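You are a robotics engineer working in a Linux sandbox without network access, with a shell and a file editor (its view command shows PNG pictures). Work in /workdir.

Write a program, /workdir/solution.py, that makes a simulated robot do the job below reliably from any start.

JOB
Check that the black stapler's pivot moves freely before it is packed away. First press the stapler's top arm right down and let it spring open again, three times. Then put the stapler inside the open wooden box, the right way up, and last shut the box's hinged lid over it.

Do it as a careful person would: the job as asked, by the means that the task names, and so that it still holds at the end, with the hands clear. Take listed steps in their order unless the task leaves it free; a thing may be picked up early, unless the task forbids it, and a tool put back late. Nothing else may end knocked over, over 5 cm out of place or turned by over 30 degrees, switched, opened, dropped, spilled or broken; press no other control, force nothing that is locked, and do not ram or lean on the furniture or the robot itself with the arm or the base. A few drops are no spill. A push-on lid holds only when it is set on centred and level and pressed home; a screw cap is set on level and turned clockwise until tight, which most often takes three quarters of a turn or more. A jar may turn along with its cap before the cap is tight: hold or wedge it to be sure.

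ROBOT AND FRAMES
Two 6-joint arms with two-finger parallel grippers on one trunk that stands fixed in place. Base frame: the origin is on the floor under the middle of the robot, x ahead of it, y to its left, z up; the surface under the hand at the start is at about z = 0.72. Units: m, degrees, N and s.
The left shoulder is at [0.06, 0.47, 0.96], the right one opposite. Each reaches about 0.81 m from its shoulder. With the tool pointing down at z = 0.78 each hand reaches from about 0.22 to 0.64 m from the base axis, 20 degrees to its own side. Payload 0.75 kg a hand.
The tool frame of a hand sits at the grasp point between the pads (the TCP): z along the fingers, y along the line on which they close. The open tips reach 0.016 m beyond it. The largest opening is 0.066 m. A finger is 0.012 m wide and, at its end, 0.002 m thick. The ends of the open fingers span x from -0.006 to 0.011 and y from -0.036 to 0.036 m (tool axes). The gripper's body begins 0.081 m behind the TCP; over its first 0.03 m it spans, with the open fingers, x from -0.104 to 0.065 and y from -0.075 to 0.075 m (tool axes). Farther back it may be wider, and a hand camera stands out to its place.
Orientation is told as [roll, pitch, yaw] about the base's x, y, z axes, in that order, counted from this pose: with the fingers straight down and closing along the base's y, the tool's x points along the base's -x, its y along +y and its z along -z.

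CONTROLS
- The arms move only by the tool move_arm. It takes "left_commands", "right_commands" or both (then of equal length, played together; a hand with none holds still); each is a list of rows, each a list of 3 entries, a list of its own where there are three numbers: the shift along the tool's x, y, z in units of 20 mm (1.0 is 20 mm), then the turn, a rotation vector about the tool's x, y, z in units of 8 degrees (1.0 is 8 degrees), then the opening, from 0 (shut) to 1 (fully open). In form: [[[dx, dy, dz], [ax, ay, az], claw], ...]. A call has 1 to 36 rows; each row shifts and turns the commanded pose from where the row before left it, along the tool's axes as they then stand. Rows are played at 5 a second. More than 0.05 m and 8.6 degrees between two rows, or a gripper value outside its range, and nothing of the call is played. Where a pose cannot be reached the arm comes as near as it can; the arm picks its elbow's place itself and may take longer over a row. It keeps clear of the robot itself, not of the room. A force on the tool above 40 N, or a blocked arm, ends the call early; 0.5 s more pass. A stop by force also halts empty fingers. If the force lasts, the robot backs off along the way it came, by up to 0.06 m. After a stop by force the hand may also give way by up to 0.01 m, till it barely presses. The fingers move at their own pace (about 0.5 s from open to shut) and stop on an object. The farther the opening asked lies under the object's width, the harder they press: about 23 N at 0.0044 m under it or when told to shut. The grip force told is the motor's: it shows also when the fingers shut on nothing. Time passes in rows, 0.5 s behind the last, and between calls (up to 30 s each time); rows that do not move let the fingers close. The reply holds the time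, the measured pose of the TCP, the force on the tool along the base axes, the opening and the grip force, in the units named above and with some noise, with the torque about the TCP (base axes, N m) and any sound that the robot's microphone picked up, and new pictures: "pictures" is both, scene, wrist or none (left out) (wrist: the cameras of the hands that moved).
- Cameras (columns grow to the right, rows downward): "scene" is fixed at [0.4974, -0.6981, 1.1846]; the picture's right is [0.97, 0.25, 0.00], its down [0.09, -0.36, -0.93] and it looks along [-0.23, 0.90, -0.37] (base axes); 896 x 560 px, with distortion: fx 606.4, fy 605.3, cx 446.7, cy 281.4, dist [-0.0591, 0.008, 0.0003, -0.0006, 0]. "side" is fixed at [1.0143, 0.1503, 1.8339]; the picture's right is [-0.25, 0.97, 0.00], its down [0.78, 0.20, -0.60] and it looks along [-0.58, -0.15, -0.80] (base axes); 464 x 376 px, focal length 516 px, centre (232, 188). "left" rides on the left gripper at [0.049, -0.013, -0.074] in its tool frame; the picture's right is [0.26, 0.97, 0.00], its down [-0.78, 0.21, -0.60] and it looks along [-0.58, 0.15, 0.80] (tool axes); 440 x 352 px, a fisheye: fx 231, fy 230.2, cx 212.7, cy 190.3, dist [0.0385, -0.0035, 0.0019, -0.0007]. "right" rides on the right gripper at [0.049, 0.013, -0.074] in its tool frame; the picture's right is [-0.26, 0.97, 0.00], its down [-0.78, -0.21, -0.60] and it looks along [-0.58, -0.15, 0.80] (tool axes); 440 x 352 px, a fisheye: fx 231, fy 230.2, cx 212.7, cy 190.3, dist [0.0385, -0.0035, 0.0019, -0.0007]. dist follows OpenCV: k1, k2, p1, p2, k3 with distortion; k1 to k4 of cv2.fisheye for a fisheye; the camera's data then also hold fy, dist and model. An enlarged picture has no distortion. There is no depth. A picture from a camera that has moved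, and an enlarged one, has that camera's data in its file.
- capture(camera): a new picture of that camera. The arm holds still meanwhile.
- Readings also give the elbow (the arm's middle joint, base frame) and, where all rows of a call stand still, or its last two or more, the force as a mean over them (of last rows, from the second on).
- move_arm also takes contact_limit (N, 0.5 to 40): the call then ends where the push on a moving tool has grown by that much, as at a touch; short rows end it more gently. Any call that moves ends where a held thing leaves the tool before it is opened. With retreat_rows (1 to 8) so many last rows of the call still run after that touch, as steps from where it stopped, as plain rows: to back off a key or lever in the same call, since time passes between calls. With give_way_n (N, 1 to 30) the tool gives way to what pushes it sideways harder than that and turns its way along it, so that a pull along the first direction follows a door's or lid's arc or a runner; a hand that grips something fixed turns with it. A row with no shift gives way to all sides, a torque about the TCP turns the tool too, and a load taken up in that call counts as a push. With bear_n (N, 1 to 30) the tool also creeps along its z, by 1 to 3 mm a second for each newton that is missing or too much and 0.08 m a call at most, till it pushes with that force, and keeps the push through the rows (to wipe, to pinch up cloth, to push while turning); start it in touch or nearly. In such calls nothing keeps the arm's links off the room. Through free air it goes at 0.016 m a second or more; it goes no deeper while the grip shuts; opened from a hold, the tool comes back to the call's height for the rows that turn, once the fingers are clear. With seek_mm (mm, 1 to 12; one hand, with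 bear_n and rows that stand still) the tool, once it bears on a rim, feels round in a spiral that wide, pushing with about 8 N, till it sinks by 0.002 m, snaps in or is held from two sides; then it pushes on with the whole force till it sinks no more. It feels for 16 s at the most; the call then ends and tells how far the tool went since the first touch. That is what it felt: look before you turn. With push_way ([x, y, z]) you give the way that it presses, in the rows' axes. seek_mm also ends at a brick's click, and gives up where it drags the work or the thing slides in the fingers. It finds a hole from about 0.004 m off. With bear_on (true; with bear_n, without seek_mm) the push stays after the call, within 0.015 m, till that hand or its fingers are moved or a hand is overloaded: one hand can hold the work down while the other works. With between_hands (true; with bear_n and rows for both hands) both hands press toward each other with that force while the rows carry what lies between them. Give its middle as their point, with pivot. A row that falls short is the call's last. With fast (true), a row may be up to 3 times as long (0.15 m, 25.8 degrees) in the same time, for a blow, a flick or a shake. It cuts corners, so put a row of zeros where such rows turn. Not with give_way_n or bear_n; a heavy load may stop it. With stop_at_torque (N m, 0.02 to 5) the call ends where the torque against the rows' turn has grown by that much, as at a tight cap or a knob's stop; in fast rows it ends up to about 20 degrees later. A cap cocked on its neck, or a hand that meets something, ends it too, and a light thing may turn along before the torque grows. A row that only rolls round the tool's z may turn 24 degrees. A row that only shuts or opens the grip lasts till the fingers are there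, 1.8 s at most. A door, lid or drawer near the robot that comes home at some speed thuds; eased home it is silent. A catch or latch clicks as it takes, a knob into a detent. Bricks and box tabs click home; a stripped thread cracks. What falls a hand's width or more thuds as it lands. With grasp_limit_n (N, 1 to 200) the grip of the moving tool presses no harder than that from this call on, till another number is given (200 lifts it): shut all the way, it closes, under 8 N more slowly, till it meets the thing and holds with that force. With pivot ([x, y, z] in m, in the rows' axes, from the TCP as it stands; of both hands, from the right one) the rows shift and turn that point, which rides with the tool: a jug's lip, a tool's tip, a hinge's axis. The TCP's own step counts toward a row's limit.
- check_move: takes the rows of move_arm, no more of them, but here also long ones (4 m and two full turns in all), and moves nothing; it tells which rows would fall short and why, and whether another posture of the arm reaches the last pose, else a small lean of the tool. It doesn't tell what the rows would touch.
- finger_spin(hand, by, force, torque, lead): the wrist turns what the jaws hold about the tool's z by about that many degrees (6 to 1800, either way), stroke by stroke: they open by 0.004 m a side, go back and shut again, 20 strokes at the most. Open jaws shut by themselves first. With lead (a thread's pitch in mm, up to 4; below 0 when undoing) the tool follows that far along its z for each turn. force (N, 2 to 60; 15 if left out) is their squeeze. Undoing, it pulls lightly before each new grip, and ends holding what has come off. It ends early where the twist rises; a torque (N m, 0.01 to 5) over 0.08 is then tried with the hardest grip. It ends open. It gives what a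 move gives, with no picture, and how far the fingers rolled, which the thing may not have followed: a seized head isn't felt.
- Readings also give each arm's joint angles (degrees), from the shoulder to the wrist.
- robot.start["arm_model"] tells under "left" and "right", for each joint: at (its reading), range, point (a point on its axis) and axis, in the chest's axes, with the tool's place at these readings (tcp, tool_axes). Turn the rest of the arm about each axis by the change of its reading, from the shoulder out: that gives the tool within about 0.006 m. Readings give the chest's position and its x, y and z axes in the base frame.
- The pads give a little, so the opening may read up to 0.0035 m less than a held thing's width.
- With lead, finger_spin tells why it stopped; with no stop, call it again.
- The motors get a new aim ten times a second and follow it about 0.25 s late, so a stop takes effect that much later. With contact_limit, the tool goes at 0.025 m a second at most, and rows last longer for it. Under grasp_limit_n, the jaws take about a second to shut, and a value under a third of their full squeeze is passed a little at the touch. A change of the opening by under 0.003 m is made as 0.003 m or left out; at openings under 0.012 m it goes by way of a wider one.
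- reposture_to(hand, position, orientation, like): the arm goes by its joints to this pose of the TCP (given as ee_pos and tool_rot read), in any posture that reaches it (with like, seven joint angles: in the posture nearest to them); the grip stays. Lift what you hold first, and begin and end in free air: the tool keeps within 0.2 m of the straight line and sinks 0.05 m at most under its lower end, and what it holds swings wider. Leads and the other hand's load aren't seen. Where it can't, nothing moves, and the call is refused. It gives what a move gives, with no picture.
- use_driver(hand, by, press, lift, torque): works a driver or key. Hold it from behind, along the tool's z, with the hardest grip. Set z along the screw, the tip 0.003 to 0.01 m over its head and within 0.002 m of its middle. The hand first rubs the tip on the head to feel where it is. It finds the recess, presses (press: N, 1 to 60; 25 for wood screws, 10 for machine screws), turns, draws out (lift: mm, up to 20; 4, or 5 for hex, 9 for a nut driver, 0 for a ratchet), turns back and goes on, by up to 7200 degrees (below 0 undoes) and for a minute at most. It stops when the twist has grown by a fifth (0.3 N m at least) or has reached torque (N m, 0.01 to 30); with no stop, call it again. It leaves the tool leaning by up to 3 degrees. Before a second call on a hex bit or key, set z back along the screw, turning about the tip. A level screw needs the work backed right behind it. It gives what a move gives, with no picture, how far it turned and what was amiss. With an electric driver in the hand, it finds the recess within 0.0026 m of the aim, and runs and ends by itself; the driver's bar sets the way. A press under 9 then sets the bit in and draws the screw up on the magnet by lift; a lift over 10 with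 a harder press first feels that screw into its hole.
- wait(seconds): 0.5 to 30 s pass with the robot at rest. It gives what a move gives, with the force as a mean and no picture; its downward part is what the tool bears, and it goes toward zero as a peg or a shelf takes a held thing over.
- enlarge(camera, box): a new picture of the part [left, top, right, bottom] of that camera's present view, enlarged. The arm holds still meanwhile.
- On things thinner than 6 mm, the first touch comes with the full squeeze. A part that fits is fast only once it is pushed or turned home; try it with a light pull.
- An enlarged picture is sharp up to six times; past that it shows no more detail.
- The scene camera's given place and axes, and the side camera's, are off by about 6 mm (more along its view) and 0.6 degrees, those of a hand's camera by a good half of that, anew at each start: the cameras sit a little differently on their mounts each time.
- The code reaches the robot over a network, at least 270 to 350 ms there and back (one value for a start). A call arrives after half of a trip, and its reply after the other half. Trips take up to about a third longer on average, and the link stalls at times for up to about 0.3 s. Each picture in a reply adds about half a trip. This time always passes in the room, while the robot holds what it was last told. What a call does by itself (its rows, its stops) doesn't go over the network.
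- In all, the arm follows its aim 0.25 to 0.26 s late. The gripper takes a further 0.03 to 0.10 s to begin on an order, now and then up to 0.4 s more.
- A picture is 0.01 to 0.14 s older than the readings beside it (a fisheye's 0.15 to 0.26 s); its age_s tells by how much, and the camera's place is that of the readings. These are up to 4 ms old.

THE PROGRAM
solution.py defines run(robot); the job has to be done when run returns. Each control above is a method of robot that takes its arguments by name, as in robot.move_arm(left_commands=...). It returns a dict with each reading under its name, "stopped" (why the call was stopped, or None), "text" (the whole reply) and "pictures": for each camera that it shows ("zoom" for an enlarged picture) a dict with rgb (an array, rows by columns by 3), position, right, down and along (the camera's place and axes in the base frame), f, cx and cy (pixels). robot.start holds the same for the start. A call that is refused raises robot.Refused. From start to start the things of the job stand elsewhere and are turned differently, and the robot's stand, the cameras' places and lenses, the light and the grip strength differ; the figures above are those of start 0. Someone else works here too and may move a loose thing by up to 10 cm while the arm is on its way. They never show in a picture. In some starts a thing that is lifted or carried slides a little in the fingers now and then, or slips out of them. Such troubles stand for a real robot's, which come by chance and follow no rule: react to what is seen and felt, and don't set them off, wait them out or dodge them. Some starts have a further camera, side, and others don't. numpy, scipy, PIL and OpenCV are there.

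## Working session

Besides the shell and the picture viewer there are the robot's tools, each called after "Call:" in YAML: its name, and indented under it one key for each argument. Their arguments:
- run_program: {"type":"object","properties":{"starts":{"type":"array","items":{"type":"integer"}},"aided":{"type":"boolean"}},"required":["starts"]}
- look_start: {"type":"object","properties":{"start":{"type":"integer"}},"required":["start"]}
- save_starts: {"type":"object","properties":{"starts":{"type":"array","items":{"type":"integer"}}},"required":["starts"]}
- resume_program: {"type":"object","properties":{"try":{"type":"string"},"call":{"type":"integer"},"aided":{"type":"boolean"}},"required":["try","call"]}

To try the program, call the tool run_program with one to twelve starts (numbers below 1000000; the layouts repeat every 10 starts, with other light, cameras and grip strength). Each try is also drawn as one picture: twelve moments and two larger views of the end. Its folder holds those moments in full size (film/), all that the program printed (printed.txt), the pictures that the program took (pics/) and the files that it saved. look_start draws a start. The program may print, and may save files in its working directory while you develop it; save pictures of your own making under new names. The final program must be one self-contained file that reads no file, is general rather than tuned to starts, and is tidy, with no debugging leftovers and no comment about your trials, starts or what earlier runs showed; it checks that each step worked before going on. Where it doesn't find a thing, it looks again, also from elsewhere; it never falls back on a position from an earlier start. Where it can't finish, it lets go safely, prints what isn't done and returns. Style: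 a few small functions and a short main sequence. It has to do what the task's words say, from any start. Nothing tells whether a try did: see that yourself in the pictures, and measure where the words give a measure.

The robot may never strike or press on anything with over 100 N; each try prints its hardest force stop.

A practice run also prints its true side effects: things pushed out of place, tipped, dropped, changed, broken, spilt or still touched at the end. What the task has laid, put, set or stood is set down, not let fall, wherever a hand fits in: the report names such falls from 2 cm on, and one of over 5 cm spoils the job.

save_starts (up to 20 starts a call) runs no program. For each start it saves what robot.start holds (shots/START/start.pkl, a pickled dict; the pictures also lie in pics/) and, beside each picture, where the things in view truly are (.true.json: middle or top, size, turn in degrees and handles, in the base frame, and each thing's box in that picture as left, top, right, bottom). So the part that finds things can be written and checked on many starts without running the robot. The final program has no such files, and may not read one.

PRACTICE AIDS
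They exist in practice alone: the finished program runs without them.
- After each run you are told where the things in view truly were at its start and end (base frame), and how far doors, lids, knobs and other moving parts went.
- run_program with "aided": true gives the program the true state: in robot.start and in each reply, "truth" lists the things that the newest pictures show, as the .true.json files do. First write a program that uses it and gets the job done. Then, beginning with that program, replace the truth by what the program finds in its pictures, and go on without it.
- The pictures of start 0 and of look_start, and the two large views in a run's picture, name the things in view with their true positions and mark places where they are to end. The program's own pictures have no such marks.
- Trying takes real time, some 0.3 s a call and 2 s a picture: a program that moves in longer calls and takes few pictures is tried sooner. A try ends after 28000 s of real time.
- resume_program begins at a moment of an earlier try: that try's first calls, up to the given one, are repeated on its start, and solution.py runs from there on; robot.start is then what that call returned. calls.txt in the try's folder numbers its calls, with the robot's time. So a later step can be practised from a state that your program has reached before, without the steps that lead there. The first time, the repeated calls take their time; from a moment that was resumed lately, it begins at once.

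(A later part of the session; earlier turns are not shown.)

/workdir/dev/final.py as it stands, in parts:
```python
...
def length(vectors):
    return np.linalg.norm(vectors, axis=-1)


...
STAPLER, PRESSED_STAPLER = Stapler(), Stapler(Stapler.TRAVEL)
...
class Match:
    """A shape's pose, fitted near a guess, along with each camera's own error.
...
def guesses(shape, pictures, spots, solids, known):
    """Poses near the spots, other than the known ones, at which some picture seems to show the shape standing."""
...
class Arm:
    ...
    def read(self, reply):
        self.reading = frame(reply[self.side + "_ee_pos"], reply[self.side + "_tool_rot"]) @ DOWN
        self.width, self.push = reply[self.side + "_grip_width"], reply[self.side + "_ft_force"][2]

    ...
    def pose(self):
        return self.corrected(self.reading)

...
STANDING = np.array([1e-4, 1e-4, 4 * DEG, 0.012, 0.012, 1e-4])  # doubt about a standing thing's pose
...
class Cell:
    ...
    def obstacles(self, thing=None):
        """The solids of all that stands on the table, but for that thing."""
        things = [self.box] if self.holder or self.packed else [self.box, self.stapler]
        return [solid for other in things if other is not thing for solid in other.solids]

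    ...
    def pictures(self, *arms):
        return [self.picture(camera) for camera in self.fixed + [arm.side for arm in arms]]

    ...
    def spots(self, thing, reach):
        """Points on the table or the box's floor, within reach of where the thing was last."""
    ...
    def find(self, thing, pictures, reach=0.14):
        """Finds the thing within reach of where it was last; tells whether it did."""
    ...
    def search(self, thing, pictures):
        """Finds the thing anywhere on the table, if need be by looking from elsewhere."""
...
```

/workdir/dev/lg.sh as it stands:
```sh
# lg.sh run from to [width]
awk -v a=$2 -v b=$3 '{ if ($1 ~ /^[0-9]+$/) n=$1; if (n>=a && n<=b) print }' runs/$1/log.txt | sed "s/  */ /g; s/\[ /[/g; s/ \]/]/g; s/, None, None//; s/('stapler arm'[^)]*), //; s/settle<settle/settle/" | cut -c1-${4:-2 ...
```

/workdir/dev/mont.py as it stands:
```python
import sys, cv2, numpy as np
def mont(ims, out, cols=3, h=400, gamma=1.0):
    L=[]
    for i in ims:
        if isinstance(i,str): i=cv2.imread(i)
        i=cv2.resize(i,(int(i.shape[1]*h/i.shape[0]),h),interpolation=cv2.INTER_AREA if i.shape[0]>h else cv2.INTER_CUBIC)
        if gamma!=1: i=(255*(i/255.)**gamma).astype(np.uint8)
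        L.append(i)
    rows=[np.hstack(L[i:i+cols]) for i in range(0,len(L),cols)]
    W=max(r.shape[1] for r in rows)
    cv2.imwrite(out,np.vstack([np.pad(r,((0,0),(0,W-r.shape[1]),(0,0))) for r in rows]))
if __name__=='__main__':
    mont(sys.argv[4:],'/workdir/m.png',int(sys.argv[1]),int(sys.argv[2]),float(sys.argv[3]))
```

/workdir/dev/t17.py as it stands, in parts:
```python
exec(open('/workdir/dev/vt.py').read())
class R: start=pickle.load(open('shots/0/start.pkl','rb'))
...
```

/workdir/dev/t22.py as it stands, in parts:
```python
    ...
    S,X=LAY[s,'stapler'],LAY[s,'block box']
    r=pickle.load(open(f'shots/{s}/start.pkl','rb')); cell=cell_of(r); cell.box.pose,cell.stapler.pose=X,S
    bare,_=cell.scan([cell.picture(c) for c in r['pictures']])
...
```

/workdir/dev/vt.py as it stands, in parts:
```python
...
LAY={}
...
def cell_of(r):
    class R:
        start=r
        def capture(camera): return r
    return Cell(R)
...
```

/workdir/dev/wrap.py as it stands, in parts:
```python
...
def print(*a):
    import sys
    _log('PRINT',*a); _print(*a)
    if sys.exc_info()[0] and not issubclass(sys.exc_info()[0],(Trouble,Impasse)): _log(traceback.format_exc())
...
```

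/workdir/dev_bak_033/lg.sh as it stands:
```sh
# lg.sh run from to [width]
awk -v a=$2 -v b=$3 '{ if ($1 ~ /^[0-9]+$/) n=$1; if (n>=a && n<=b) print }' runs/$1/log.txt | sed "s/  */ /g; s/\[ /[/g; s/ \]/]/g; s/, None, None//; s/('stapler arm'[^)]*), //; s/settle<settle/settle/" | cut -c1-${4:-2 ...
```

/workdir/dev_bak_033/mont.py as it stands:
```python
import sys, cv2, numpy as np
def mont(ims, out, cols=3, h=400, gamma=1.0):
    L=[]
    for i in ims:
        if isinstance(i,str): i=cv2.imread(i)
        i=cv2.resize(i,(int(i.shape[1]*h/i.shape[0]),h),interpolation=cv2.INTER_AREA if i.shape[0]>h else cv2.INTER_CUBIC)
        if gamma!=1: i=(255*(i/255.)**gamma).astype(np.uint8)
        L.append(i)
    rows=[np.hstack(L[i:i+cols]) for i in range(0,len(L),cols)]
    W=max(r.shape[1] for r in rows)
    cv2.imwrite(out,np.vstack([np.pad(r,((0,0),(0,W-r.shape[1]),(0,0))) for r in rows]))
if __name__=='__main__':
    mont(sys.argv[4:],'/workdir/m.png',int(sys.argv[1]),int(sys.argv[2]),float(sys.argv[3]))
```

Call:
run_program:
  starts: [141,142,143,146,147,150]

```text
start 141: the program ran to its end; ended at 400 s after 98 calls; force stops 0; side effects: chair was pushed out of place; picture: runs/035_start141/film.png
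truly, at the start (base frame, m): stapler arm middle [0.288, 0.262, 0.761], turned to -0.0 degrees (shut 0.0, open 9.0); stapler middle [0.286, 0.261, 0.736], turned 29.0 degrees; block box top [0.489, 0.098, 0.726], turned 178.0 degrees; block box lid middle [0.581, 0.095, 0.858], turned to 104.0 degrees (shut 0.0, open 104.0); block box middle [0.489, 0.098, 0.754], turned 178.0 degrees; USB cable connector middle [0.452, -0.301, 0.723], turned -135.0 degrees; USB cable connector middle [0.528, -0.293, 0.723], turned 45.0 degrees; USB cable middle [0.53, -0.304, 0.722]; eraser middle [0.352, 0.426, 0.726], turned -135.0 degrees
truly, at the end (base frame, m): stapler arm middle [0.288, 0.262, 0.761], turned to -0.0 degrees (shut 0.0, open 9.0); stapler middle [0.286, 0.261, 0.736], turned 29.0 degrees; block box top [0.489, 0.098, 0.726], turned 178.0 degrees; block box lid middle [0.581, 0.095, 0.858], turned to 104.0 degrees (shut 0.0, open 104.0); eraser middle [0.352, 0.426, 0.726], turned -135.0 degrees; block box middle [0.489, 0.098, 0.754], turned 178.0 degrees
truly, parts that move: stapler arm turns from 0 (shut) to 9 (open) degrees: -0 at the start, -0 to -0 on the way, -0 at the end; block box lid turns from 0 (shut) to 104 (open) degrees: 104 at the start, 104 to 104 on the way, 104 at the end; spare chair seat turns from 0 (shut) to 360 (open) degrees: -6 at the start, -27.1 to -6 on the way, -27.1 at the end
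test_pivot: the stapler is not to be seen
test_pivot: the stapler is not to be seen
test_pivot: the stapler is not to be seen
test_pivot: the stapler is not to be seen
test_pivot: the stapler is not to be seen
test_pivot: the stapler is not to be seen
test_pivot: the stapler is not to be seen
test_pivot: the stapler is not to be seen
test_pivot: the stapler is not to be seen
test_pivot: the stapler is not to be seen
test_pivot: the stapler is not to be seen
test_pivot: the stapler is not to be seen
Not done: press the stapler three times; put it in the box; shut the lid

start 142: the program ran to its end; ended at 244 s after 158 calls; force stops 0; side effects: none; picture: runs/035_start142/film.png
truly, at the start (base frame, m): stapler arm middle [0.274, -0.085, 0.761], turned to -0.0 degrees (shut 0.0, open 9.0); stapler middle [0.275, -0.085, 0.736], turned -166.0 degrees; block box top [0.291, -0.251, 0.726], turned 178.0 degrees; block box lid middle [0.383, -0.254, 0.858], turned to 104.0 degrees (shut 0.0, open 104.0); block box middle [0.291, -0.251, 0.754], turned 178.0 degrees; ream of paper middle [0.47, -0.68, 0.746], turned 170.0 degrees; eraser middle [0.55, -0.018, 0.726], turned 180.0 degrees; USB cable connector middle [0.165, -0.58, 0.723], turned 0.0 degrees; USB cable middle [0.16, -0.59, 0.722]
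truly, at the end (base frame, m): stapler arm middle [0.292, -0.248, 0.767], turned to -0.0 degrees (shut 0.0, open 9.0); stapler middle [0.291, -0.247, 0.742], turned -79.0 degrees; block box top [0.291, -0.251, 0.726], turned 178.0 degrees; block box lid middle [0.289, -0.251, 0.792], turned to -0.0 degrees (shut 0.0, open 104.0); block box middle [0.291, -0.251, 0.754], turned 178.0 degrees; USB cable connector middle [0.165, -0.58, 0.723], turned 0.0 degrees
truly, parts that move: stapler arm turns from 0 (shut) to 9 (open) degrees: -0 at the start, -0 to 9 on the way, -0 at the end; block box lid turns from 0 (shut) to 104 (open) degrees: 104 at the start, -0 to 104 on the way, -0 at the end

start 143: the program ran to its end; ended at 188 s after 126 calls; force stops 0; side effects: none; picture: runs/035_start143/film.png
truly, at the start (base frame, m): stapler arm middle [0.29, 0.184, 0.761], turned to -0.0 degrees (shut 0.0, open 9.0); stapler middle [0.289, 0.183, 0.736], turned 32.0 degrees; block box top [0.601, 0.086, 0.726], turned -104.0 degrees; block box lid middle [0.623, 0.176, 0.858], turned to 104.0 degrees (shut 0.0, open 104.0); eraser middle [0.448, 0.378, 0.726], turned -135.0 degrees; USB cable connector middle [0.452, -0.301, 0.723], turned -135.0 degrees; block box middle [0.601, 0.086, 0.754], turned -104.0 degrees; USB cable connector middle [0.528, -0.293, 0.723], turned 45.0 degrees; USB cable middle [0.53, -0.304, 0.722]
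truly, at the end (base frame, m): stapler arm middle [0.599, 0.078, 0.767], turned to -0.0 degrees (shut 0.0, open 9.0); stapler middle [0.6, 0.078, 0.742], turned 158.0 degrees; block box top [0.601, 0.086, 0.726], turned -104.0 degrees; block box lid middle [0.601, 0.084, 0.792], turned to -0.0 degrees (shut 0.0, open 104.0); USB cable connector middle [0.452, -0.301, 0.723], turned -135.0 degrees; eraser middle [0.448, 0.378, 0.726], turned -135.0 degrees; USB cable connector middle [0.528, -0.293, 0.723], turned 45.0 degrees; USB cable middle [0.53, -0.304, 0.722]
truly, parts that move: stapler arm turns from 0 (shut) to 9 (open) degrees: -0 at the start, -0 to 9 on the way, -0 at the end; block box lid turns from 0 (shut) to 104 (open) degrees: 104 at the start, -0 to 104 on the way, -0 at the end

start 146: the program ran to its end; ended at 202 s after 130 calls; force stops 0; side effects: none; picture: runs/035_start146/film.png
truly, at the start (base frame, m): stapler arm middle [0.362, 0.127, 0.761], turned to -0.0 degrees (shut 0.0, open 9.0); stapler middle [0.362, 0.129, 0.736], turned -96.0 degrees; block box top [0.561, -0.072, 0.726], turned -57.0 degrees; block box lid middle [0.511, 0.005, 0.858], turned to 104.0 degrees (shut 0.0, open 104.0); block box middle [0.561, -0.072, 0.754], turned -57.0 degrees; eraser middle [0.522, 0.327, 0.726], turned -135.0 degrees
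truly, at the end (base frame, m): stapler arm middle [0.573, -0.067, 0.767], turned to -0.0 degrees (shut 0.0, open 9.0); stapler middle [0.574, -0.066, 0.742], turned -140.0 degrees; block box top [0.561, -0.072, 0.726], turned -57.0 degrees; block box lid middle [0.562, -0.074, 0.792], turned to -0.0 degrees (shut 0.0, open 104.0); eraser middle [0.522, 0.327, 0.726], turned -135.0 degrees
truly, parts that move: stapler arm turns from 0 (shut) to 9 (open) degrees: -0 at the start, -0 to 9 on the way, -0 at the end; block box lid turns from 0 (shut) to 104 (open) degrees: 104 at the start, -0 to 104 on the way, -0 at the end

start 147: the program ran to its end; ended at 230 s after 145 calls; force stops 0; side effects: none; picture: runs/035_start147/film.png
truly, at the start (base frame, m): stapler arm middle [0.367, 0.123, 0.761], turned to -0.0 degrees (shut 0.0, open 9.0); stapler middle [0.368, 0.124, 0.736], turned -148.0 degrees; block box top [0.438, -0.034, 0.726], turned -139.0 degrees; block box lid middle [0.507, 0.027, 0.858], turned to 104.0 degrees (shut 0.0, open 104.0); block box middle [0.438, -0.034, 0.754], turned -139.0 degrees; USB cable connector middle [0.452, -0.301, 0.723], turned -135.0 degrees; USB cable connector middle [0.528, -0.293, 0.723], turned 45.0 degrees; USB cable middle [0.53, -0.304, 0.722]; eraser middle [0.363, 0.293, 0.726], turned -135.0 degrees
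truly, at the end (base frame, m): stapler arm middle [0.444, -0.042, 0.767], turned to -0.0 degrees (shut 0.0, open 9.0); stapler middle [0.445, -0.043, 0.742], turned 147.0 degrees; block box top [0.438, -0.034, 0.726], turned -139.0 degrees; block box lid middle [0.437, -0.035, 0.792], turned to -0.0 degrees (shut 0.0, open 104.0); eraser middle [0.363, 0.293, 0.726], turned -135.0 degrees; USB cable connector middle [0.452, -0.301, 0.723], turned -135.0 degrees
truly, parts that move: stapler arm turns from 0 (shut) to 9 (open) degrees: -0 at the start, -0 to 9 on the way, -0 at the end; block box lid turns from 0 (shut) to 104 (open) degrees: 104 at the start, -0 to 104 on the way, -0 at the end
test_pivot: the stapler is not where it was

start 150: the program ran to its end; ended at 238 s after 165 calls; force stops 0; side effects: none; picture: runs/035_start150/film.png
truly, at the start (base frame, m): stapler arm middle [0.323, 0.076, 0.761], turned to -0.0 degrees (shut 0.0, open 9.0); stapler middle [0.322, 0.076, 0.736], turned 26.0 degrees; block box top [0.52, -0.011, 0.726], turned -67.0 degrees; block box lid middle [0.485, 0.073, 0.858], turned to 104.0 degrees (shut 0.0, open 104.0); block box middle [0.52, -0.011, 0.754], turned -67.0 degrees; eraser middle [0.432, 0.291, 0.726], turned -135.0 degrees; USB cable connector middle [0.487, -0.336, 0.723], turned -135.0 degrees; USB cable connector middle [0.563, -0.329, 0.723], turned 45.0 degrees; USB cable middle [0.566, -0.339, 0.722]
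truly, at the end (base frame, m): stapler arm middle [0.524, -0.022, 0.767], turned to -0.0 degrees (shut 0.0, open 9.0); stapler middle [0.523, -0.022, 0.742], turned 31.0 degrees; block box top [0.52, -0.011, 0.726], turned -67.0 degrees; block box lid middle [0.521, -0.013, 0.792], turned to -0.0 degrees (shut 0.0, open 104.0); eraser middle [0.432, 0.291, 0.726], turned -135.0 degrees; USB cable connector middle [0.487, -0.336, 0.723], turned -135.0 degrees; USB cable connector middle [0.563, -0.329, 0.723], turned 45.0 degrees; USB cable middle [0.566, -0.339, 0.722]
truly, parts that move: stapler arm turns from 0 (shut) to 9 (open) degrees: -0 at the start, -0 to 9 on the way, -0 at the end; block box lid turns from 0 (shut) to 104 (open) degrees: 104 at the start, -0 to 104 on the way, -0 at the end
test_pivot: the stapler's arm was not felt to go right down
```

```bash
cd /workdir; sh dev/lg.sh 035_start141 0 45 215; echo; sh dev/lg.sh 035_start150 0 50 190
```

```text
 1 t=2 l travel<park at [0.3021 0.2802 1.058] lag [2.1 -1.8 -2. 0.3 0.5 -0.2] F [11.4, -7.0, 5.2] w 0.0661 span 0.43 
 2 t=5 r travel<park at [0.3013 -0.2807 1.0592] lag [1.3 1.3 -0.8 0. 0.8 -0.2] F [10.9, 10.4, 6.4] w 0.0661 span 0.43 
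 3 SEE box [0.4843 0.1011 0.72 -0. -0. 178.2] [0.76] [310] ev 143 others []
 3 SEE stapler [0.6273 -0.5863 0.72 0. 0. 132.6] [0.55] [73] ev 16 others []
 3 SEE stapler [0.6272 -0.5861 0.72 0. 0. 132.6] [0.55] [73] ev 18 others [(13, 150)]
 4 t=18 r travel<view at [0.4931 -0.6947 0.9345] lag [3.8 7.1 4.5 1.1 -0.9 0.6] F [5.8, -0.5, 8.1] w 0.0661 span 0.503 
 6 SEE stapler [0.6298 -0.6063 0.72 0. 0. 132.2] [0.52 0.23] [73 98] ev 8 others [(0, 153)] [0. 0. 0. 0. 0. 0. 0.]
 7 t=26 r travel<hover at [0.6593 -0.6374 0.8815] lag [-0. 1.5 0.2 1.4 -0.1 -0.4] F [6.9, -1.8, 6.1] w 0.0661 span 0.55 
PRINT test_pivot: the stapler is not to be seen
 10 t=34 r travel<park at [0.3 -0.6608 1.0512] lag [0. -2.8 -8.8 2.3 0.4 -0.] F [13.3, -9.3, 5.6] w 0.0661 span 0.427 
 11 SEE box [0.4812 0.1021 0.72 -0. -0. 178.2] [0.77] [310] ev 144 others []
 11 SEE stapler [0.6079 -0.5677 0.72 0. 0. 132.6] [0.51] [74] ev 16 others [(15, 53), (14, 43), (14, 53), (5, 463), (3, 35), (2, 34)]
 11 SEE stapler [0.6091 -0.569 0.72 0. 0. 132.6] [0.51] [74] ev 16 others [(13, 10), (11, 150), (4, 149), (4, 156), (4, 139), (3, 20)]
 12 t=49 r travel<view at [0.47 -0.6843 0.9297] lag [-1.3 0.4 -0.3 1.1 -0.5 -0.2] F [2.7, -2.7, 7.2] w 0.0661 span 0.478 
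 14 SEE stapler [0.6138 -0.5947 0.72 0. 0. 132.] [0.51 0.27] [74 94] ev 10 others [(7, 3), (2, 155), (-1, 20), (-2, 158), (-5, 10), (-7, 159)] [0. 0. 0. 0. 0. 0. 0.]
 15 t=56 r travel<hover at [0.6403 -0.6244 0.8799] lag [-1.5 1.4 0.1 1.3 -0.2 -0.5] F [6.2, -2.2, 5.5] w 0.0661 span 0.542 
PRINT test_pivot: the stapler is not to be seen
 18 t=64 r travel<park at [0.3016 -0.6603 1.0513] lag [1.6 -2.3 -8.7 2.2 0.6 0.3] F [12.9, -9.2, 6.4] w 0.0661 span 0.428 
 19 SEE box [0.4806 0.1023 0.72 -0. -0. 178.3] [0.77] [310] ev 144 others []
 19 SEE stapler [0.6076 -0.5679 0.72 0. 0. 132.5] [0.51] [74] ev 15 others [(15, 60), (14, 16), (14, 54), (14, 40), (5, 463), (3, 23)]
 19 SEE stapler [0.6089 -0.5693 0.72 0. 0. 132.5] [0.51] [74] ev 16 others [(13, 11), (11, 150), (4, 149), (4, 159), (3, 20), (3, 140)]
 20 t=79 r travel<view at [0.4699 -0.6843 0.9299] lag [-1.1 0.7 -0.1 1.3 -0.3 -0.3] F [3.7, -2.4, 6.0] w 0.0661 span 0.479 
 22 SEE stapler [0.6113 -0.5953 0.72 0. 0. 131.9] [0.51 0.27] [74 95] ev 10 others [(7, 2), (1, 150), (-1, 160), (-3, 4), (-5, 10), (-7, 156)] [0. 0. 0. 0. 0. 0. 0.]
 23 t=86 r travel<hover at [0.6393 -0.6267 0.8788] lag [-0.1 -0.2 -1. 1.2 -0.5 -0.2] F [-0.2, -1.2, 4.7] w 0.0661 span 0.54 
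PRINT test_pivot: the stapler is not to be seen
 26 t=94 r travel<park at [0.3024 -0.6608 1.0504] lag [2.4 -2.8 -9.6 2.2 0.6 0.5] F [12.1, -9.9, 6.6] w 0.0661 span 0.428 
 27 SEE box [0.4806 0.1017 0.72 -0. -0. 178.7] [0.76] [291] ev 134 others []
 27 SEE stapler [0.6082 -0.5697 0.72 0. 0. 132.6] [0.51] [74] ev 15 others [(15, 52), (15, 58), (14, 39), (13, 40), (12, 989), (5, 464)]
 27 SEE stapler [0.6096 -0.5711 0.72 0. 0. 132.6] [0.51] [74] ev 16 others [(13, 8), (11, 150), (4, 158), (3, 139), (3, 20), (3, 182)]
 28 t=108 r travel<view at [0.472 -0.6863 0.9298] lag [0.3 0.5 -0.2 1.1 -0.7 -0.2] F [3.1, -1.9, 7.5] w 0.0661 span 0.48 
 30 SEE stapler [0.6159 -0.5961 0.72 0. 0. 132.1] [0.51 0.27] [74 94] ev 9 others [(7, 6), (-2, 4), (-4, 153), (-5, 150), (-6, 8), (-6, 158)] [0. 0. 0. 0. 0. 0. 0.]
 31 t=115 r travel<hover at [0.6443 -0.6252 0.8809] lag [0.3 2. 1.1 1.5 -0.4 -0.5] F [2.5, 0.0, 5.9] w 0.0661 span 0.546 
PRINT test_pivot: the stapler is not to be seen
 34 t=124 r travel<park at [0.3006 -0.6581 1.0512] lag [0.6 -0.1 -8.8 2. 0.5 0.5] F [12.2, -8.9, 6.0] w 0.0661 span 0.426 
 35 SEE box [0.4807 0.1013 0.72 -0. -0. 178.7] [0.76] [291] ev 134 others []
 35 SEE stapler [0.6085 -0.5704 0.72 0. 0. 132.6] [0.51] [74] ev 15 others [(15, 54), (14, 16), (13, 27), (13, 38), (5, 464), (3, 22)]
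 35 SEE stapler [0.6096 -0.5716 0.72 0. 0. 132.5] [0.51] [74] ev 16 others [(12, 16), (11, 150), (4, 156), (3, 20), (3, 140), (3, 182)]
 36 t=143 r travel<view at [0.4698 -0.6861 0.9302] lag [-1.9 1.2 0.2 1. -0.2 -0.2] F [3.5, -3.2, 7.4] w 0.0661 span 0.48 
 38 SEE stapler [0.6159 -0.5966 0.72 0. 0. 132.] [0.52 0.27] [74 95] ev 11 others [(14, 8), (2, 149), (-2, 8), (-3, 154), (-5, 150), (-6, 13)] [0. 0. 0. 0. 0. 0. 0.]
 39 t=150 r travel<hover at [0.6427 -0.6264 0.8809] lag [-1.3 1.4 1.1 1.4 -0. -0.4] F [3.1, -0.9, 5.5] w 0.0661 span 0.545 
PRINT test_pivot: the stapler is not to be seen
 42 t=160 r travel<park at [0.3002 -0.6599 1.0512] lag [0.2 -1.9 -8.8 2.3 0.6 0.5] F [12.4, -10.1, 5.9] w 0.0661 span 0.427 
 43 SEE box [0.4805 0.1018 0.72 -0. -0. 178.3] [0.77] [310] ev 144 others []
 43 SEE stapler [0.6071 -0.5682 0.72 0. 0. 132.5] [0.51] [74] ev 15 others [(15, 57), (14, 53), (14, 18), (14, 42), (5, 463), (3, 18)]
 43 SEE stapler [0.6084 -0.5696 0.72 0. 0. 132.5] [0.51] [74] ev 15 others [(14, 15), (11, 150), (4, 150), (4, 20), (4, 157), (3, 140)]
 44 t=177 r travel<view at [0.4689 -0.6854 0.9298] lag [-1.6 -0.1 -0.2 1.3 -0.5 -0.] F [2.7, -3.1, 7.0] w 0.0661 span 0.478 

 1 t=2 l travel<park at [0.3014 0.2818 1.0583] lag [1.4 -0.2 -1.7 0.2 0.7 0.1] F [10.1, -9.5, 5.8] w 0.0659 span 0.429 
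 2 t=5 r travel<park at [0.3011 -0.2795 1.06] lag [1.1 2.5 0. -0.3 0.7 0.] F [10.5, 8.7, 5.4] w 0.0659 span 0.431 
 3 SEE box [0.5203 -0.016 0.72 -0. -0. -67.1] [0.73] [312] ev 134 others []
 3 SEE stapler [0.3211 0.074 0.72 -0. 0. 27.] [0.75] [124] ev 56 others []
 3 SEE stapler [0.321 0.0741 0.72 -0. 0. 27.] [0.75] [124] ev 56 others [(14, 169)]
 4 t=15 l travel<hover at [0.284 0.052 0.8891] lag [2.3 -2.7 8.8 -0.5 -0.3 0.1] F [2.1, -2.8, 5.4] w 0.0659 span 0.494 
 6 SEE stapler [0.3252 0.0764 0.72 -0. 0. 27.3] [0.74 0.73] [123 88] ev 91 others [] [-2.6 0. 2. -2.9 -1.9 -0.2 2.2]
 7 t=18 l settle at [0.2843 0.0566 0.8746] lag [0.5 -3. 7.2 -0.5 -0.6 0.1] F [1.6, -4.8, 5.6] w 0.0659 span 0.485 
 8 t=19 l settle at [0.287 0.056 0.8632] lag [1.4 -3.8 8.7 -0.8 -1. 0.1] F [1.5, -3.5, 5.3] w 0.0659 span 0.484 
 9 t=20 l settle at [0.287 0.0575 0.8495] lag [2.2 -3.2 7.8 -0.8 -0.8 0.2] F [0.5, -2.9, 6.1] w 0.0659 span 0.481 
 10 t=21 l settle at [0.2866 0.0581 0.8352] lag [2.6 -1.9 6.5 -0.4 -0.3 0.] F [-0.4, 1.2, 4.7] w 0.0659 span 0.48 
 11 t=22 l settle at [0.2874 0.0559 0.8239] lag [3.8 -2.8 8. -0.5 -0.4 -0.1] F [1.9, -2.3, 5.6] w 0.0659 span 0.478 
 12 t=24 l settle at [0.2855 0.0562 0.8103] lag [3.2 -3.5 6.9 -0.4 -0.3 -0.2] F [1.8, -3.1, 5.6] w 0.0659 span 0.476 
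 settled [-0.4 -0.7 -1. 0.1 0. -0.1]
 14 SEE stapler [0.3251 0.0746 0.72 -0. -0. 27.3] [0.73 0.74] [111 86] ev 85 others [] [-2.2 -0.4 2.3 -3. -1.9 -0.2 2.3]
 15 t=26 l grip<press_once at [0.2848 0.0565 0.8091] lag [2.4 -3.1 5.7 -0.4 -0.3 -0.1] F [-0.7, 2.1, 3.7] w 0.0103 span 0.475 
 16 t=27 l settle at [0.2847 0.0573 0.8027] lag [1. -0.7 5.1 -0.4 -0.2 0.2] F [-4.8, 10.5, 3.1] w 0.0103 span 0.475 
 settled [-1.2 2.3 -0.5 -0. 0. 0.3]
 17 t=28 l feel<press_once at [0.2852 0.0564 0.7979] lag [0.1 0.7 3.7 -0.1 -0.1 0.4] F [-7.5, 14.6, 3.3] w 0.0103 span 0.477 
 18 t=29 l feel<press_once at [0.2855 0.0557 0.795] lag [0.4 -0. 4.3 0.1 -0.1 0.4] F [-8.2, 13.7, 4.1] w 0.0103 span 0.478 
 19 t=30 l feel<press_once at [0.286 0.0546 0.7925] lag [0.9 -1.1 5.3 -0.2 -0.3 0.4] F [-2.7, 5.9, 4.2] w 0.0103 span 0.478 
 20 t=31 l feel<press_once at [0.2863 0.0543 0.7896] lag [1.2 -1.4 5.9 -0.2 -0.3 0.3] F [-3.8, 5.4, 4.7] w 0.0103 span 0.478 
 21 t=32 l feel<press_once at [0.2862 0.0549 0.7846] lag [1.1 -0.8 4.4 -0. -0.2 0.3] F [-5.9, 11.4, 5.0] w 0.0103 span 0.478 
 22 t=33 l feel<press_once at [0.2866 0.0539 0.7818] lag [1.5 -1.8 5.1 -0.2 -0.3 0.3] F [-2.9, 5.3, 4.1] w 0.0103 span 0.478 
 23 t=34 l feel<press_once at [0.2866 0.0537 0.7792] lag [1.5 -2. 6. -0.2 -0.3 0.3] F [-4.0, 6.4, 5.8] w 0.0103 span 0.478 
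 24 t=35 l feel<press_once at [0.287 0.0536 0.7756] lag [1.9 -2.1 5.9 -0.2 -0.3 0.3] F [-3.5, 5.2, 5.4] w 0.0103 span 0.478 
 25 t=36 l feel<press_once at [0.287 0.0527 0.7733] lag [2. -3. 7.1 -0.5 -0.4 0.2] F [-0.3, -1.0, 5.4] w 0.0103 span 0.478 
 26 t=37 l feel<press_once at [0.2876 0.0525 0.7698] lag [2.5 -3.2 7.1 -0.5 -0.4 0.2] F [0.5, -0.8, 4.8] w 0.0103 span 0.478 
 27 t=38 l feel<press_once at [0.2874 0.0528 0.766] lag [2.4 -2.9 6.8 -0.5 -0.4 0.2] F [0.1, -0.2, 5.2] w 0.0103 span 0.478 
 28 t=39 l feel<press_once at [0.2869 0.0535 0.7613] lag [1.9 -2.2 5.6 -0.2 -0.3 0.3] F [-2.2, 5.7, 4.4] w 0.0103 span 0.478 
 29 t=40 l feel<press_once at [0.2869 0.0536 0.7573] lag [1.9 -2.1 5.1 -0.2 -0.3 0.3] F [-2.4, 5.9, 4.4] w 0.0103 span 0.478 
 30 t=42 l lift<press_once at [0.2857 0.0582 0.8037] lag [-1.4 4.6 -15.6 1.9 0.6 0.2] F [-0.6, 1.8, -8.6] w 0.0103 span 0.482 
PRINT test_pivot: the stapler's arm was not felt to go right down
 31 t=44 l grip<withdraw at [0.2857 0.0577 0.8044] lag [-1.4 4.1 -14.9 1.9 0.6 0.2] F [-0.3, 2.3, -8.7] w 0.0454 span 0.482 
 32 t=46 l lift<withdraw at [0.2841 0.0604 0.8769] lag [-1.7 2.7 -15. 1.8 0.5 0.1] F [0.3, 1.0, -8.1] w 0.0454 span 0.497 
 33 t=51 l travel<park at [0.3002 0.2805 1.0589] lag [0. -1.5 -1.1 0. 0.6 0.2] F [10.9, -8.9, 5.6] w 0.0454 span 0.427 
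 34 SEE box [0.5201 -0.0164 0.72 0. -0. -67.3] [0.74] [313] ev 136 others []
 34 SEE stapler [0.2992 0.1235 0.72 -0. -0. 52.2] [0.77] [123] ev 39 others [(1, 31), (-5, 50), (-15, 73)]
 34 SEE stapler [0.2976 0.1251 0.72 -0. 0. 53.4] [0.78] [123] ev 58 others [(17, 25), (13, 151), (9, 158), (8, 160), (5, 15), (5, 11)]
 35 t=58 l travel<hover at [0.2728 0.0884 0.8887] lag [1.2 -1.4 8.6 -0.6 -0.8 -0.] F [1.6, -1.6, 5.9] w 0.0659 span 0.451 
 37 SEE stapler [0.3003 0.1304 0.72 -0. 0. 53.6] [0.75 0.74] [122 110] ev 103 others [] [-2.8 -0.4 2.1 -3. -2.3 -0.2 0.3]
 38 t=60 l settle at [0.2737 0.094 0.8745] lag [0.5 -2.3 7.3 -0.7 -0.9 -0.1] F [1.3, -2.0, 5.2] w 0.0659 span 0.445 
 39 t=62 l settle at [0.2755 0.0938 0.8623] lag [1.6 -3.4 8. -0.8 -1. -0.2] F [0.5, -2.4, 5.9] w 0.0659 span 0.443 
 40 t=63 l settle at [0.2747 0.0942 0.8485] lag [1.9 -4.1 7. -0.7 -0.6 0.2] F [1.5, -2.8, 6.2] w 0.0659 span 0.441 
 41 t=64 l settle at [0.2751 0.0956 0.8355] lag [2.6 -3.4 6.9 -0.8 -0.6 0.4] F [2.1, -2.5, 6.2] w 0.0659 span 0.436 
 42 t=65 l settle at [0.2754 0.095 0.8232] lag [3.5 -3.3 7.5 -0.7 -0.7 0.6] F [2.8, -2.7, 5.8] w 0.0659 span 0.435 
 43 t=66 l settle at [0.2754 0.0947 0.8119] lag [4.4 -3.5 8.2 -0.8 -0.9 0.5] F [0.8, -2.4, 6.0] w 0.0659 span 0.433 
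 settled [1.2 -0.2 0.9 -0. -0.2 -0.1]
 45 SEE stapler [0.2998 0.1305 0.72 -0. 0. 53.7] [0.73 0.73] [111 108] ev 95 others [] [-2.8 -0.1 2.4 -2.9 -2.3 -0.2 0.7]
 46 t=69 l grip<press_once at [0.2743 0.096 0.8094] lag [3.4 -2.4 5.7 -0.5 -0.7 0.3] F [-2.8, 4.8, 3.4] w 0.0103 span 0.433 
 47 t=70 l settle at [0.2748 0.094 0.806] lag [4.2 -3.6 8.6 -0.7 -0.9 -0.1] F [2.8, -2.1, 5.8] w 0.0103 span 0.432 
 48 t=71 l settle at [0.2742 0.0953 0.802] lag [4.4 -3.4 7.5 -0.6 -0.9 -0.] F [1.4, -1.0, 4.9] w 0.0103 span 0.431 
 settled [0.4 0.2 -1. 0.1 0. 0.]
 49 t=72 l feel<press_once at [0.2737 0.095 0.7998] lag [4.1 -3.5 8.6 -0.5 -0.8 0.] F [3.0, -2.8, 5.4] w 0.0103 span 0.431 
 50 t=73 l feel<press_once at [0.2734 0.0949 0.7961] lag [3.8 -3.6 8.4 -0.4 -1. 0.] F [1.8, -1.8, 4.6] w 0.0103 span 0.431 
```

View /workdir/runs/035_start141/film.png

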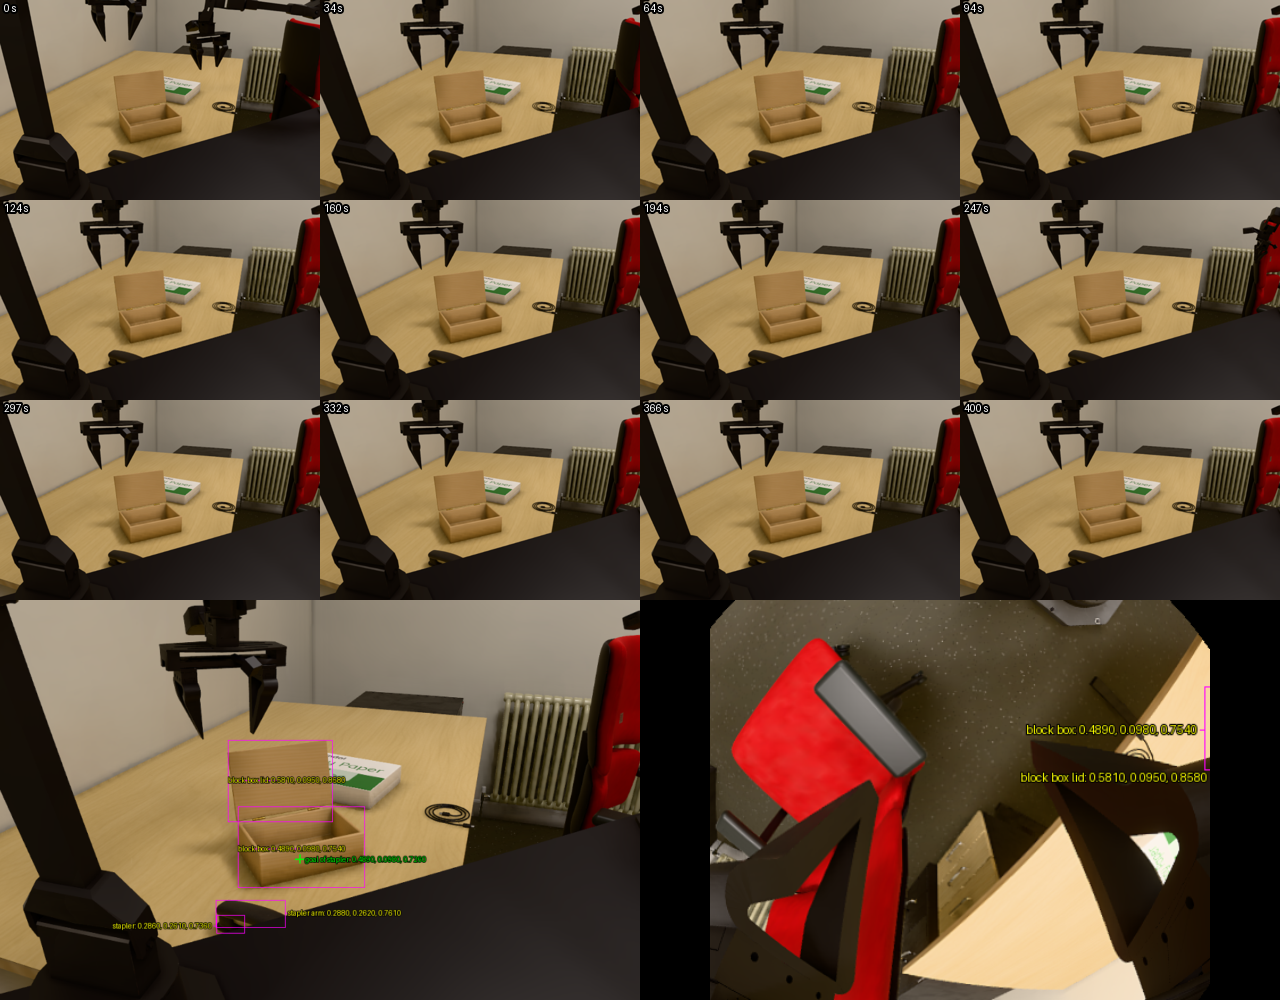

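```bash
cd /workdir; export OMP_NUM_THREADS=1 OPENBLAS_NUM_THREADS=1; ls shots | tr '\n' ' '; python3 - <<'E'
import glob,pickle,re,collections
print([s for s in glob.glob('shots/*/start.pkl') if 'side' not in pickle.load(open(s,'rb'))['pictures']])
c=collections.defaultdict(collections.Counter); ext=collections.defaultdict(list)
for f in sorted(glob.glob('runs/02[6-9]*/log.txt')+glob.glob('runs/03*/log.txt')):
    s=int(re.search(r'start(\d+)',f).group(1))
    for l in open(f):
        m=re.search(r' ([lr]) (\S+) at \[\s*(\S+)\s+(\S+)\s+(\S+?)\s*\]',l)
        if m and s!=141:
            x,y=float(m.group(3)),float(m.group(4)); ext[s%10].append((x,y))
            if m.group(2)=='travel<park': c[s%10][(round(x,1),round(y*50)/50)]+=1
import numpy as np
for k in sorted(c): print(k,dict(c[k]),np.min(ext[k],0),np.max(ext[k],0))
E
grep -h "chair" shots/*/pics/*.true.json | head -3; grep -n " 3 SEE\| 6 SEE" runs/035_start14[2367]/log.txt | cut -c1-200
```

```text
0 1 10 11 12 13 14 15 16 17 18 19 2 20 21 22 23 24 25 26 27 28 29 3 30 31 32 33 34 35 36 37 38 39 4 5 6 7 8 9 []
0 {(0.3, 0.28): 15, (0.2, -0.28): 2, (0.3, -0.28): 13} [ 0.1994 -0.2828] [0.5309 0.2818]
1 {(0.3, 0.4): 4, (0.3, -0.28): 4, (0.2, 0.28): 2, (0.3, 0.56): 2} [ 0.2004 -0.2813] [0.5793 0.5645]
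2 {(0.3, 0.4): 3, (0.2, -0.28): 6, (0.3, -0.4): 5, (0.3, -0.28): 9, (0.3, 0.28): 2, (0.2, 0.28): 3} [ 0.1977 -0.3994] [0.4792 0.3993]
3 {(0.3, 0.4): 3, (0.3, -0.28): 6, (0.3, 0.56): 2, (0.3, 0.28): 8, (0.2, -0.28): 1} [ 0.1991 -0.2817] [0.5958 0.5628]
4 {(0.3, 0.4): 3, (0.3, -0.28): 3, (0.3, 0.28): 4, (0.2, -0.28): 2, (0.2, 0.28): 1} [ 0.1997 -0.282 ] [0.4838 0.3993]
5 {(0.2, 0.28): 3, (0.3, -0.28): 2, (0.2, 0.3): 1, (0.3, 0.28): 3, (0.2, -0.28): 2, (0.3, 0.3): 1} [ 0.1999 -0.2829] [0.4808 0.2992]
6 {(0.3, 0.28): 16, (0.3, -0.28): 16, (0.2, 0.28): 1} [ 0.1609 -0.2827] [0.5752 0.2823]
7 {(0.2, 0.28): 4, (0.2, -0.28): 4, (0.3, 0.28): 4, (0.2, -0.66): 1} [ 0.1989 -0.6574] [0.48   0.2829]
8 {(0.3, 0.28): 6, (0.3, -0.28): 3, (0.2, -0.28): 1} [ 0.201  -0.2816] [0.5452 0.2813]
9 {(0.2, 0.66): 2, (0.3, 0.68): 1, (0.3, 0.28): 5, (0.2, -0.66): 1, (0.3, 0.3): 1, (0.2, -0.28): 1, (0.3, -0.28): 1} [ 0.1991 -0.6572] [0.4968 0.6716]
runs/035_start142/log.txt:3:  3 SEE box [  0.2813  -0.2443   0.72    -0.      -0.     177.9   ] [0.68] [259] ev 97 others []
runs/035_start142/log.txt:4:  3 SEE stapler [   0.266   -0.083    0.72     0.      -0.    -165.1  ] [0.68] [131] ev 49 others []
runs/035_start142/log.txt:5:  3 SEE stapler [   0.266    -0.0834    0.72      0.       -0.     -165.1   ] [0.68] [131] ev 49 others [(10, 150)]
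runs/035_start142/log.txt:7:  6 SEE stapler [   0.2674   -0.0859    0.72     -0.       -0.     -166.2   ] [0.67 0.71] [133  72] ev 76 others [] [ 4.4  0.5 -5.6 -1.8  1.8 -0.  -7.9]
runs/035_start143/log.txt:3:  3 SEE box [   0.611     0.0805    0.72      0.        0.     -103.6   ] [0.71] [254] ev 103 others []
runs/035_start143/log.txt:4:  3 SEE stapler [ 0.2956  0.1782  0.72   -0.     -0.     30.7   ] [0.64] [123] ev 42 others []
runs/035_start143/log.txt:5:  3 SEE stapler [ 0.2955  0.1782  0.72   -0.     -0.     30.7   ] [0.64] [122] ev 42 others [(12, 150)]
runs/035_start143/log.txt:7:  6 SEE stapler [ 0.2934  0.1793  0.72   -0.     -0.     31.4   ] [0.64 0.72] [123 114] ev 88 others [] [ -2.   -0.9   0.7  -0.5   0.4  -0.1 -11.2]
runs/035_start146/log.txt:3:  3 SEE box [  0.5777  -0.0656   0.72     0.       0.     -56.8   ] [0.67] [248] ev 91 others [(89, 5)]
runs/035_start146/log.txt:4:  3 SEE stapler [  0.3729   0.1315   0.72     0.       0.     -97.    ] [0.83] [136] ev 72 others []
runs/035_start146/log.txt:5:  3 SEE stapler [  0.372    0.1313   0.72     0.       0.     -97.    ] [0.83] [136] ev 72 others [(18, 150)]
runs/035_start146/log.txt:7:  6 SEE stapler [  0.3699   0.1321   0.72     0.       0.     -96.3   ] [0.83 0.75] [136  97] ev 115 others [] [-1.8 -2.6 -0.3 -0.3  0.9 -0.  -6.8]
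runs/035_start147/log.txt:3:  3 SEE box [   0.436    -0.0368    0.72      0.       -0.     -139.3   ] [0.66] [290] ev 105 others []
runs/035_start147/log.txt:4:  3 SEE stapler [   0.3687    0.1328    0.72      0.       -0.     -147.7   ] [0.76] [79] ev 35 others []
runs/035_start147/log.txt:5:  3 SEE stapler [   0.3688    0.1341    0.72      0.       -0.     -147.7   ] [0.74] [81] ev 36 others [(-13, 166)]
runs/035_start147/log.txt:7:  6 SEE stapler [   0.376     0.1351    0.72      0.       -0.     -148.4   ] [0.76 0.72] [ 79 126] ev 88 others [] [-6.  -0.9  0.3  2.6  0.8 -0.4 -3. ]
```

```bash
cd /workdir; export OMP_NUM_THREADS=1 OPENBLAS_NUM_THREADS=1; cat > dev/t34.py <<'E'
exec(open('/workdir/dev/vt.py').read())
for s in range(int(sys.argv[1]),int(sys.argv[2])):
    r=pickle.load(open(f'shots/{s}/start.pkl','rb')); out=f'{s:2d}'
    for cams in (['scene'],['scene','side']):
        c=cell_of(r); c.fixed=cams; pics=c.pictures(); ok=c.find(c.box,pics,1.5)
        th=c.stapler; sol=c.obstacles(th); spots=c.spots(th,1.5); T=LAY[s%10,'stapler']
        ms=[Match(STAPLER,p,pics,STANDING,sol) for p in guesses(STAPLER,pics,spots,sol,[])]
        near=[m for m in ms if length((m.pose-T)[:3,3])<.05]; far=[m for m in ms if m not in near and m.convincing]
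        f=lambda L:(lambda m:f'ev {m.evidence:4.0f} sc {m.score:.2f} n {m.counts.sum():3d} {"C" if m.convincing else "-"} {m.pose[:3,3].round(2)}')(max(L,key=lambda m:m.evidence)) if L else 'none'
        out+=f' | box {ok:d} true {f(near)[:23]:23s} false {f(far):42s}'
    print(out,flush=True)
E
(python3 dev/t34.py 0 20 > o1.txt & python3 dev/t34.py 20 40 > o2.txt; wait); cat o1.txt o2.txt
```

```text
 0 | box 1 true ev   50 sc 0.70 n 123 C false none                                       | box 1 true ev   76 sc 0.72 n 180 C false none                                      
 1 | box 1 true ev   62 sc 0.76 n 132 C false none                                       | box 1 true ev  103 sc 0.76 n 223 C false none                                      
 2 | box 1 true ev   58 sc 0.71 n 141 C false none                                       | box 1 true ev   98 sc 0.73 n 228 C false none                                      
 3 | box 1 true ev   72 sc 0.79 n 146 C false none                                       | box 1 true ev  130 sc 0.81 n 254 C false none                                      
 4 | box 1 true ev   50 sc 0.63 n 149 C false none                                       | box 1 true ev   91 sc 0.68 n 236 C false none                                      
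 5 | box 1 true ev   42 sc 0.62 n 131 C false none                                       | box 1 true ev   86 sc 0.68 n 228 C false none                                      
 6 | box 1 true ev   67 sc 0.76 n 144 C false none                                       | box 1 true ev  116 sc 0.79 n 237 C false none                                      
 7 | box 1 true ev   60 sc 0.72 n 141 C false none                                       | box 1 true ev   88 sc 0.72 n 208 C false none                                      
 8 | box 1 true ev   55 sc 0.77 n 114 C false none                                       | box 1 true ev   98 sc 0.79 n 201 C false none                                      
 9 | box 1 true ev   19 sc 0.66 n  52 C false none                                       | box 1 true ev   69 sc 0.76 n 151 C false none                                      
10 | box 1 true ev   43 sc 0.73 n  98 C false none                                       | box 1 true ev   82 sc 0.76 n 180 C false none                                      
11 | box 1 true ev   62 sc 0.74 n 140 C false none                                       | box 1 true ev  111 sc 0.76 n 239 C false none                                      
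12 | box 1 true ev   28 sc 0.62 n  85 C false none                                       | box 1 true ev   45 sc 0.65 n 130 C false none                                      
13 | box 1 true ev   47 sc 0.70 n 117 C false none                                       | box 1 true ev   82 sc 0.70 n 205 C false none                                      
14 | box 1 true ev   35 sc 0.64 n 102 C false none                                       | box 1 true ev   80 sc 0.70 n 197 C false none                                      
15 | box 1 true ev   54 sc 0.76 n 117 C false none                                       | box 1 true ev   91 sc 0.77 n 193 C false none                                      
16 | box 1 true ev   70 sc 0.81 n 137 C false none                                       | box 1 true ev  115 sc 0.80 n 230 C false none                                      
17 | box 1 true ev   64 sc 0.72 n 153 C false none                                       | box 1 true ev  120 sc 0.75 n 266 C false none                                      
18 | box 1 true ev   54 sc 0.74 n 121 C false none                                       | box 1 true ev   91 sc 0.75 n 203 C false none                                      
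19 | box 1 true ev   18 sc 0.68 n  46 C false none                                       | box 1 true ev   52 sc 0.73 n 121 C false none                                      
20 | box 1 true ev   39 sc 0.72 n  90 C false none                                       | box 1 true ev   84 sc 0.75 n 183 C false none                                      
21 | box 1 true ev   54 sc 0.71 n 133 C false none                                       | box 1 true ev   99 sc 0.74 n 225 C false none                                      
22 | box 1 true ev   45 sc 0.73 n 104 C false none                                       | box 1 true ev   84 sc 0.74 n 190 C false none                                      
23 | box 1 true ev   46 sc 0.66 n 124 C false none                                       | box 1 true ev   79 sc 0.67 n 215 C false none                                      
24 | box 1 true ev   29 sc 0.60 n  96 C false none                                       | box 1 true ev   88 sc 0.69 n 228 C false none                                      
25 | box 1 true ev   56 sc 0.73 n 130 C false none                                       | box 1 true ev  102 sc 0.76 n 220 C false none                                      
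26 | box 1 true ev   66 sc 0.79 n 134 C false none                                       | box 1 true ev  100 sc 0.79 n 207 C false none                                      
27 | box 1 true ev   50 sc 0.70 n 124 C false none                                       | box 1 true ev   80 sc 0.72 n 191 C false none                                      
28 | box 1 true ev   61 sc 0.78 n 125 C false none                                       | box 1 true ev  105 sc 0.79 n 214 C false none                                      
29 | box 1 true ev   43 sc 0.70 n 105 C false none                                       | box 1 true ev   89 sc 0.76 n 193 C false none                                      
30 | box 1 true ev   50 sc 0.69 n 125 C false none                                       | box 1 true ev   92 sc 0.72 n 217 C false none                                      
31 | box 1 true ev   46 sc 0.65 n 132 C false none                                       | box 1 true ev   98 sc 0.72 n 233 C false none                                      
32 | box 1 true ev   40 sc 0.66 n 108 C false none                                       | box 1 true ev   75 sc 0.68 n 194 C false none                                      
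33 | box 1 true ev   51 sc 0.73 n 118 C false none                                       | box 1 true ev   86 sc 0.74 n 196 C false none                                      
34 | box 1 true ev   50 sc 0.63 n 147 C false none                                       | box 1 true ev   85 sc 0.66 n 236 C false none                                      
35 | box 1 true ev   55 sc 0.75 n 121 C false none                                       | box 1 true ev  101 sc 0.78 n 207 C false none                                      
36 | box 1 true ev   65 sc 0.77 n 137 C false none                                       | box 1 true ev  110 sc 0.78 n 229 C false none                                      
37 | box 1 true ev   60 sc 0.71 n 145 C false none                                       | box 1 true ev  104 sc 0.74 n 240 C false none                                      
38 | box 1 true ev   57 sc 0.74 n 129 C false none                                       | box 1 true ev   84 sc 0.74 n 189 C false none                                      
39 | box 1 true ev   49 sc 0.72 n 118 C false none                                       | box 1 true ev  100 sc 0.76 n 218 C false none                                      
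```

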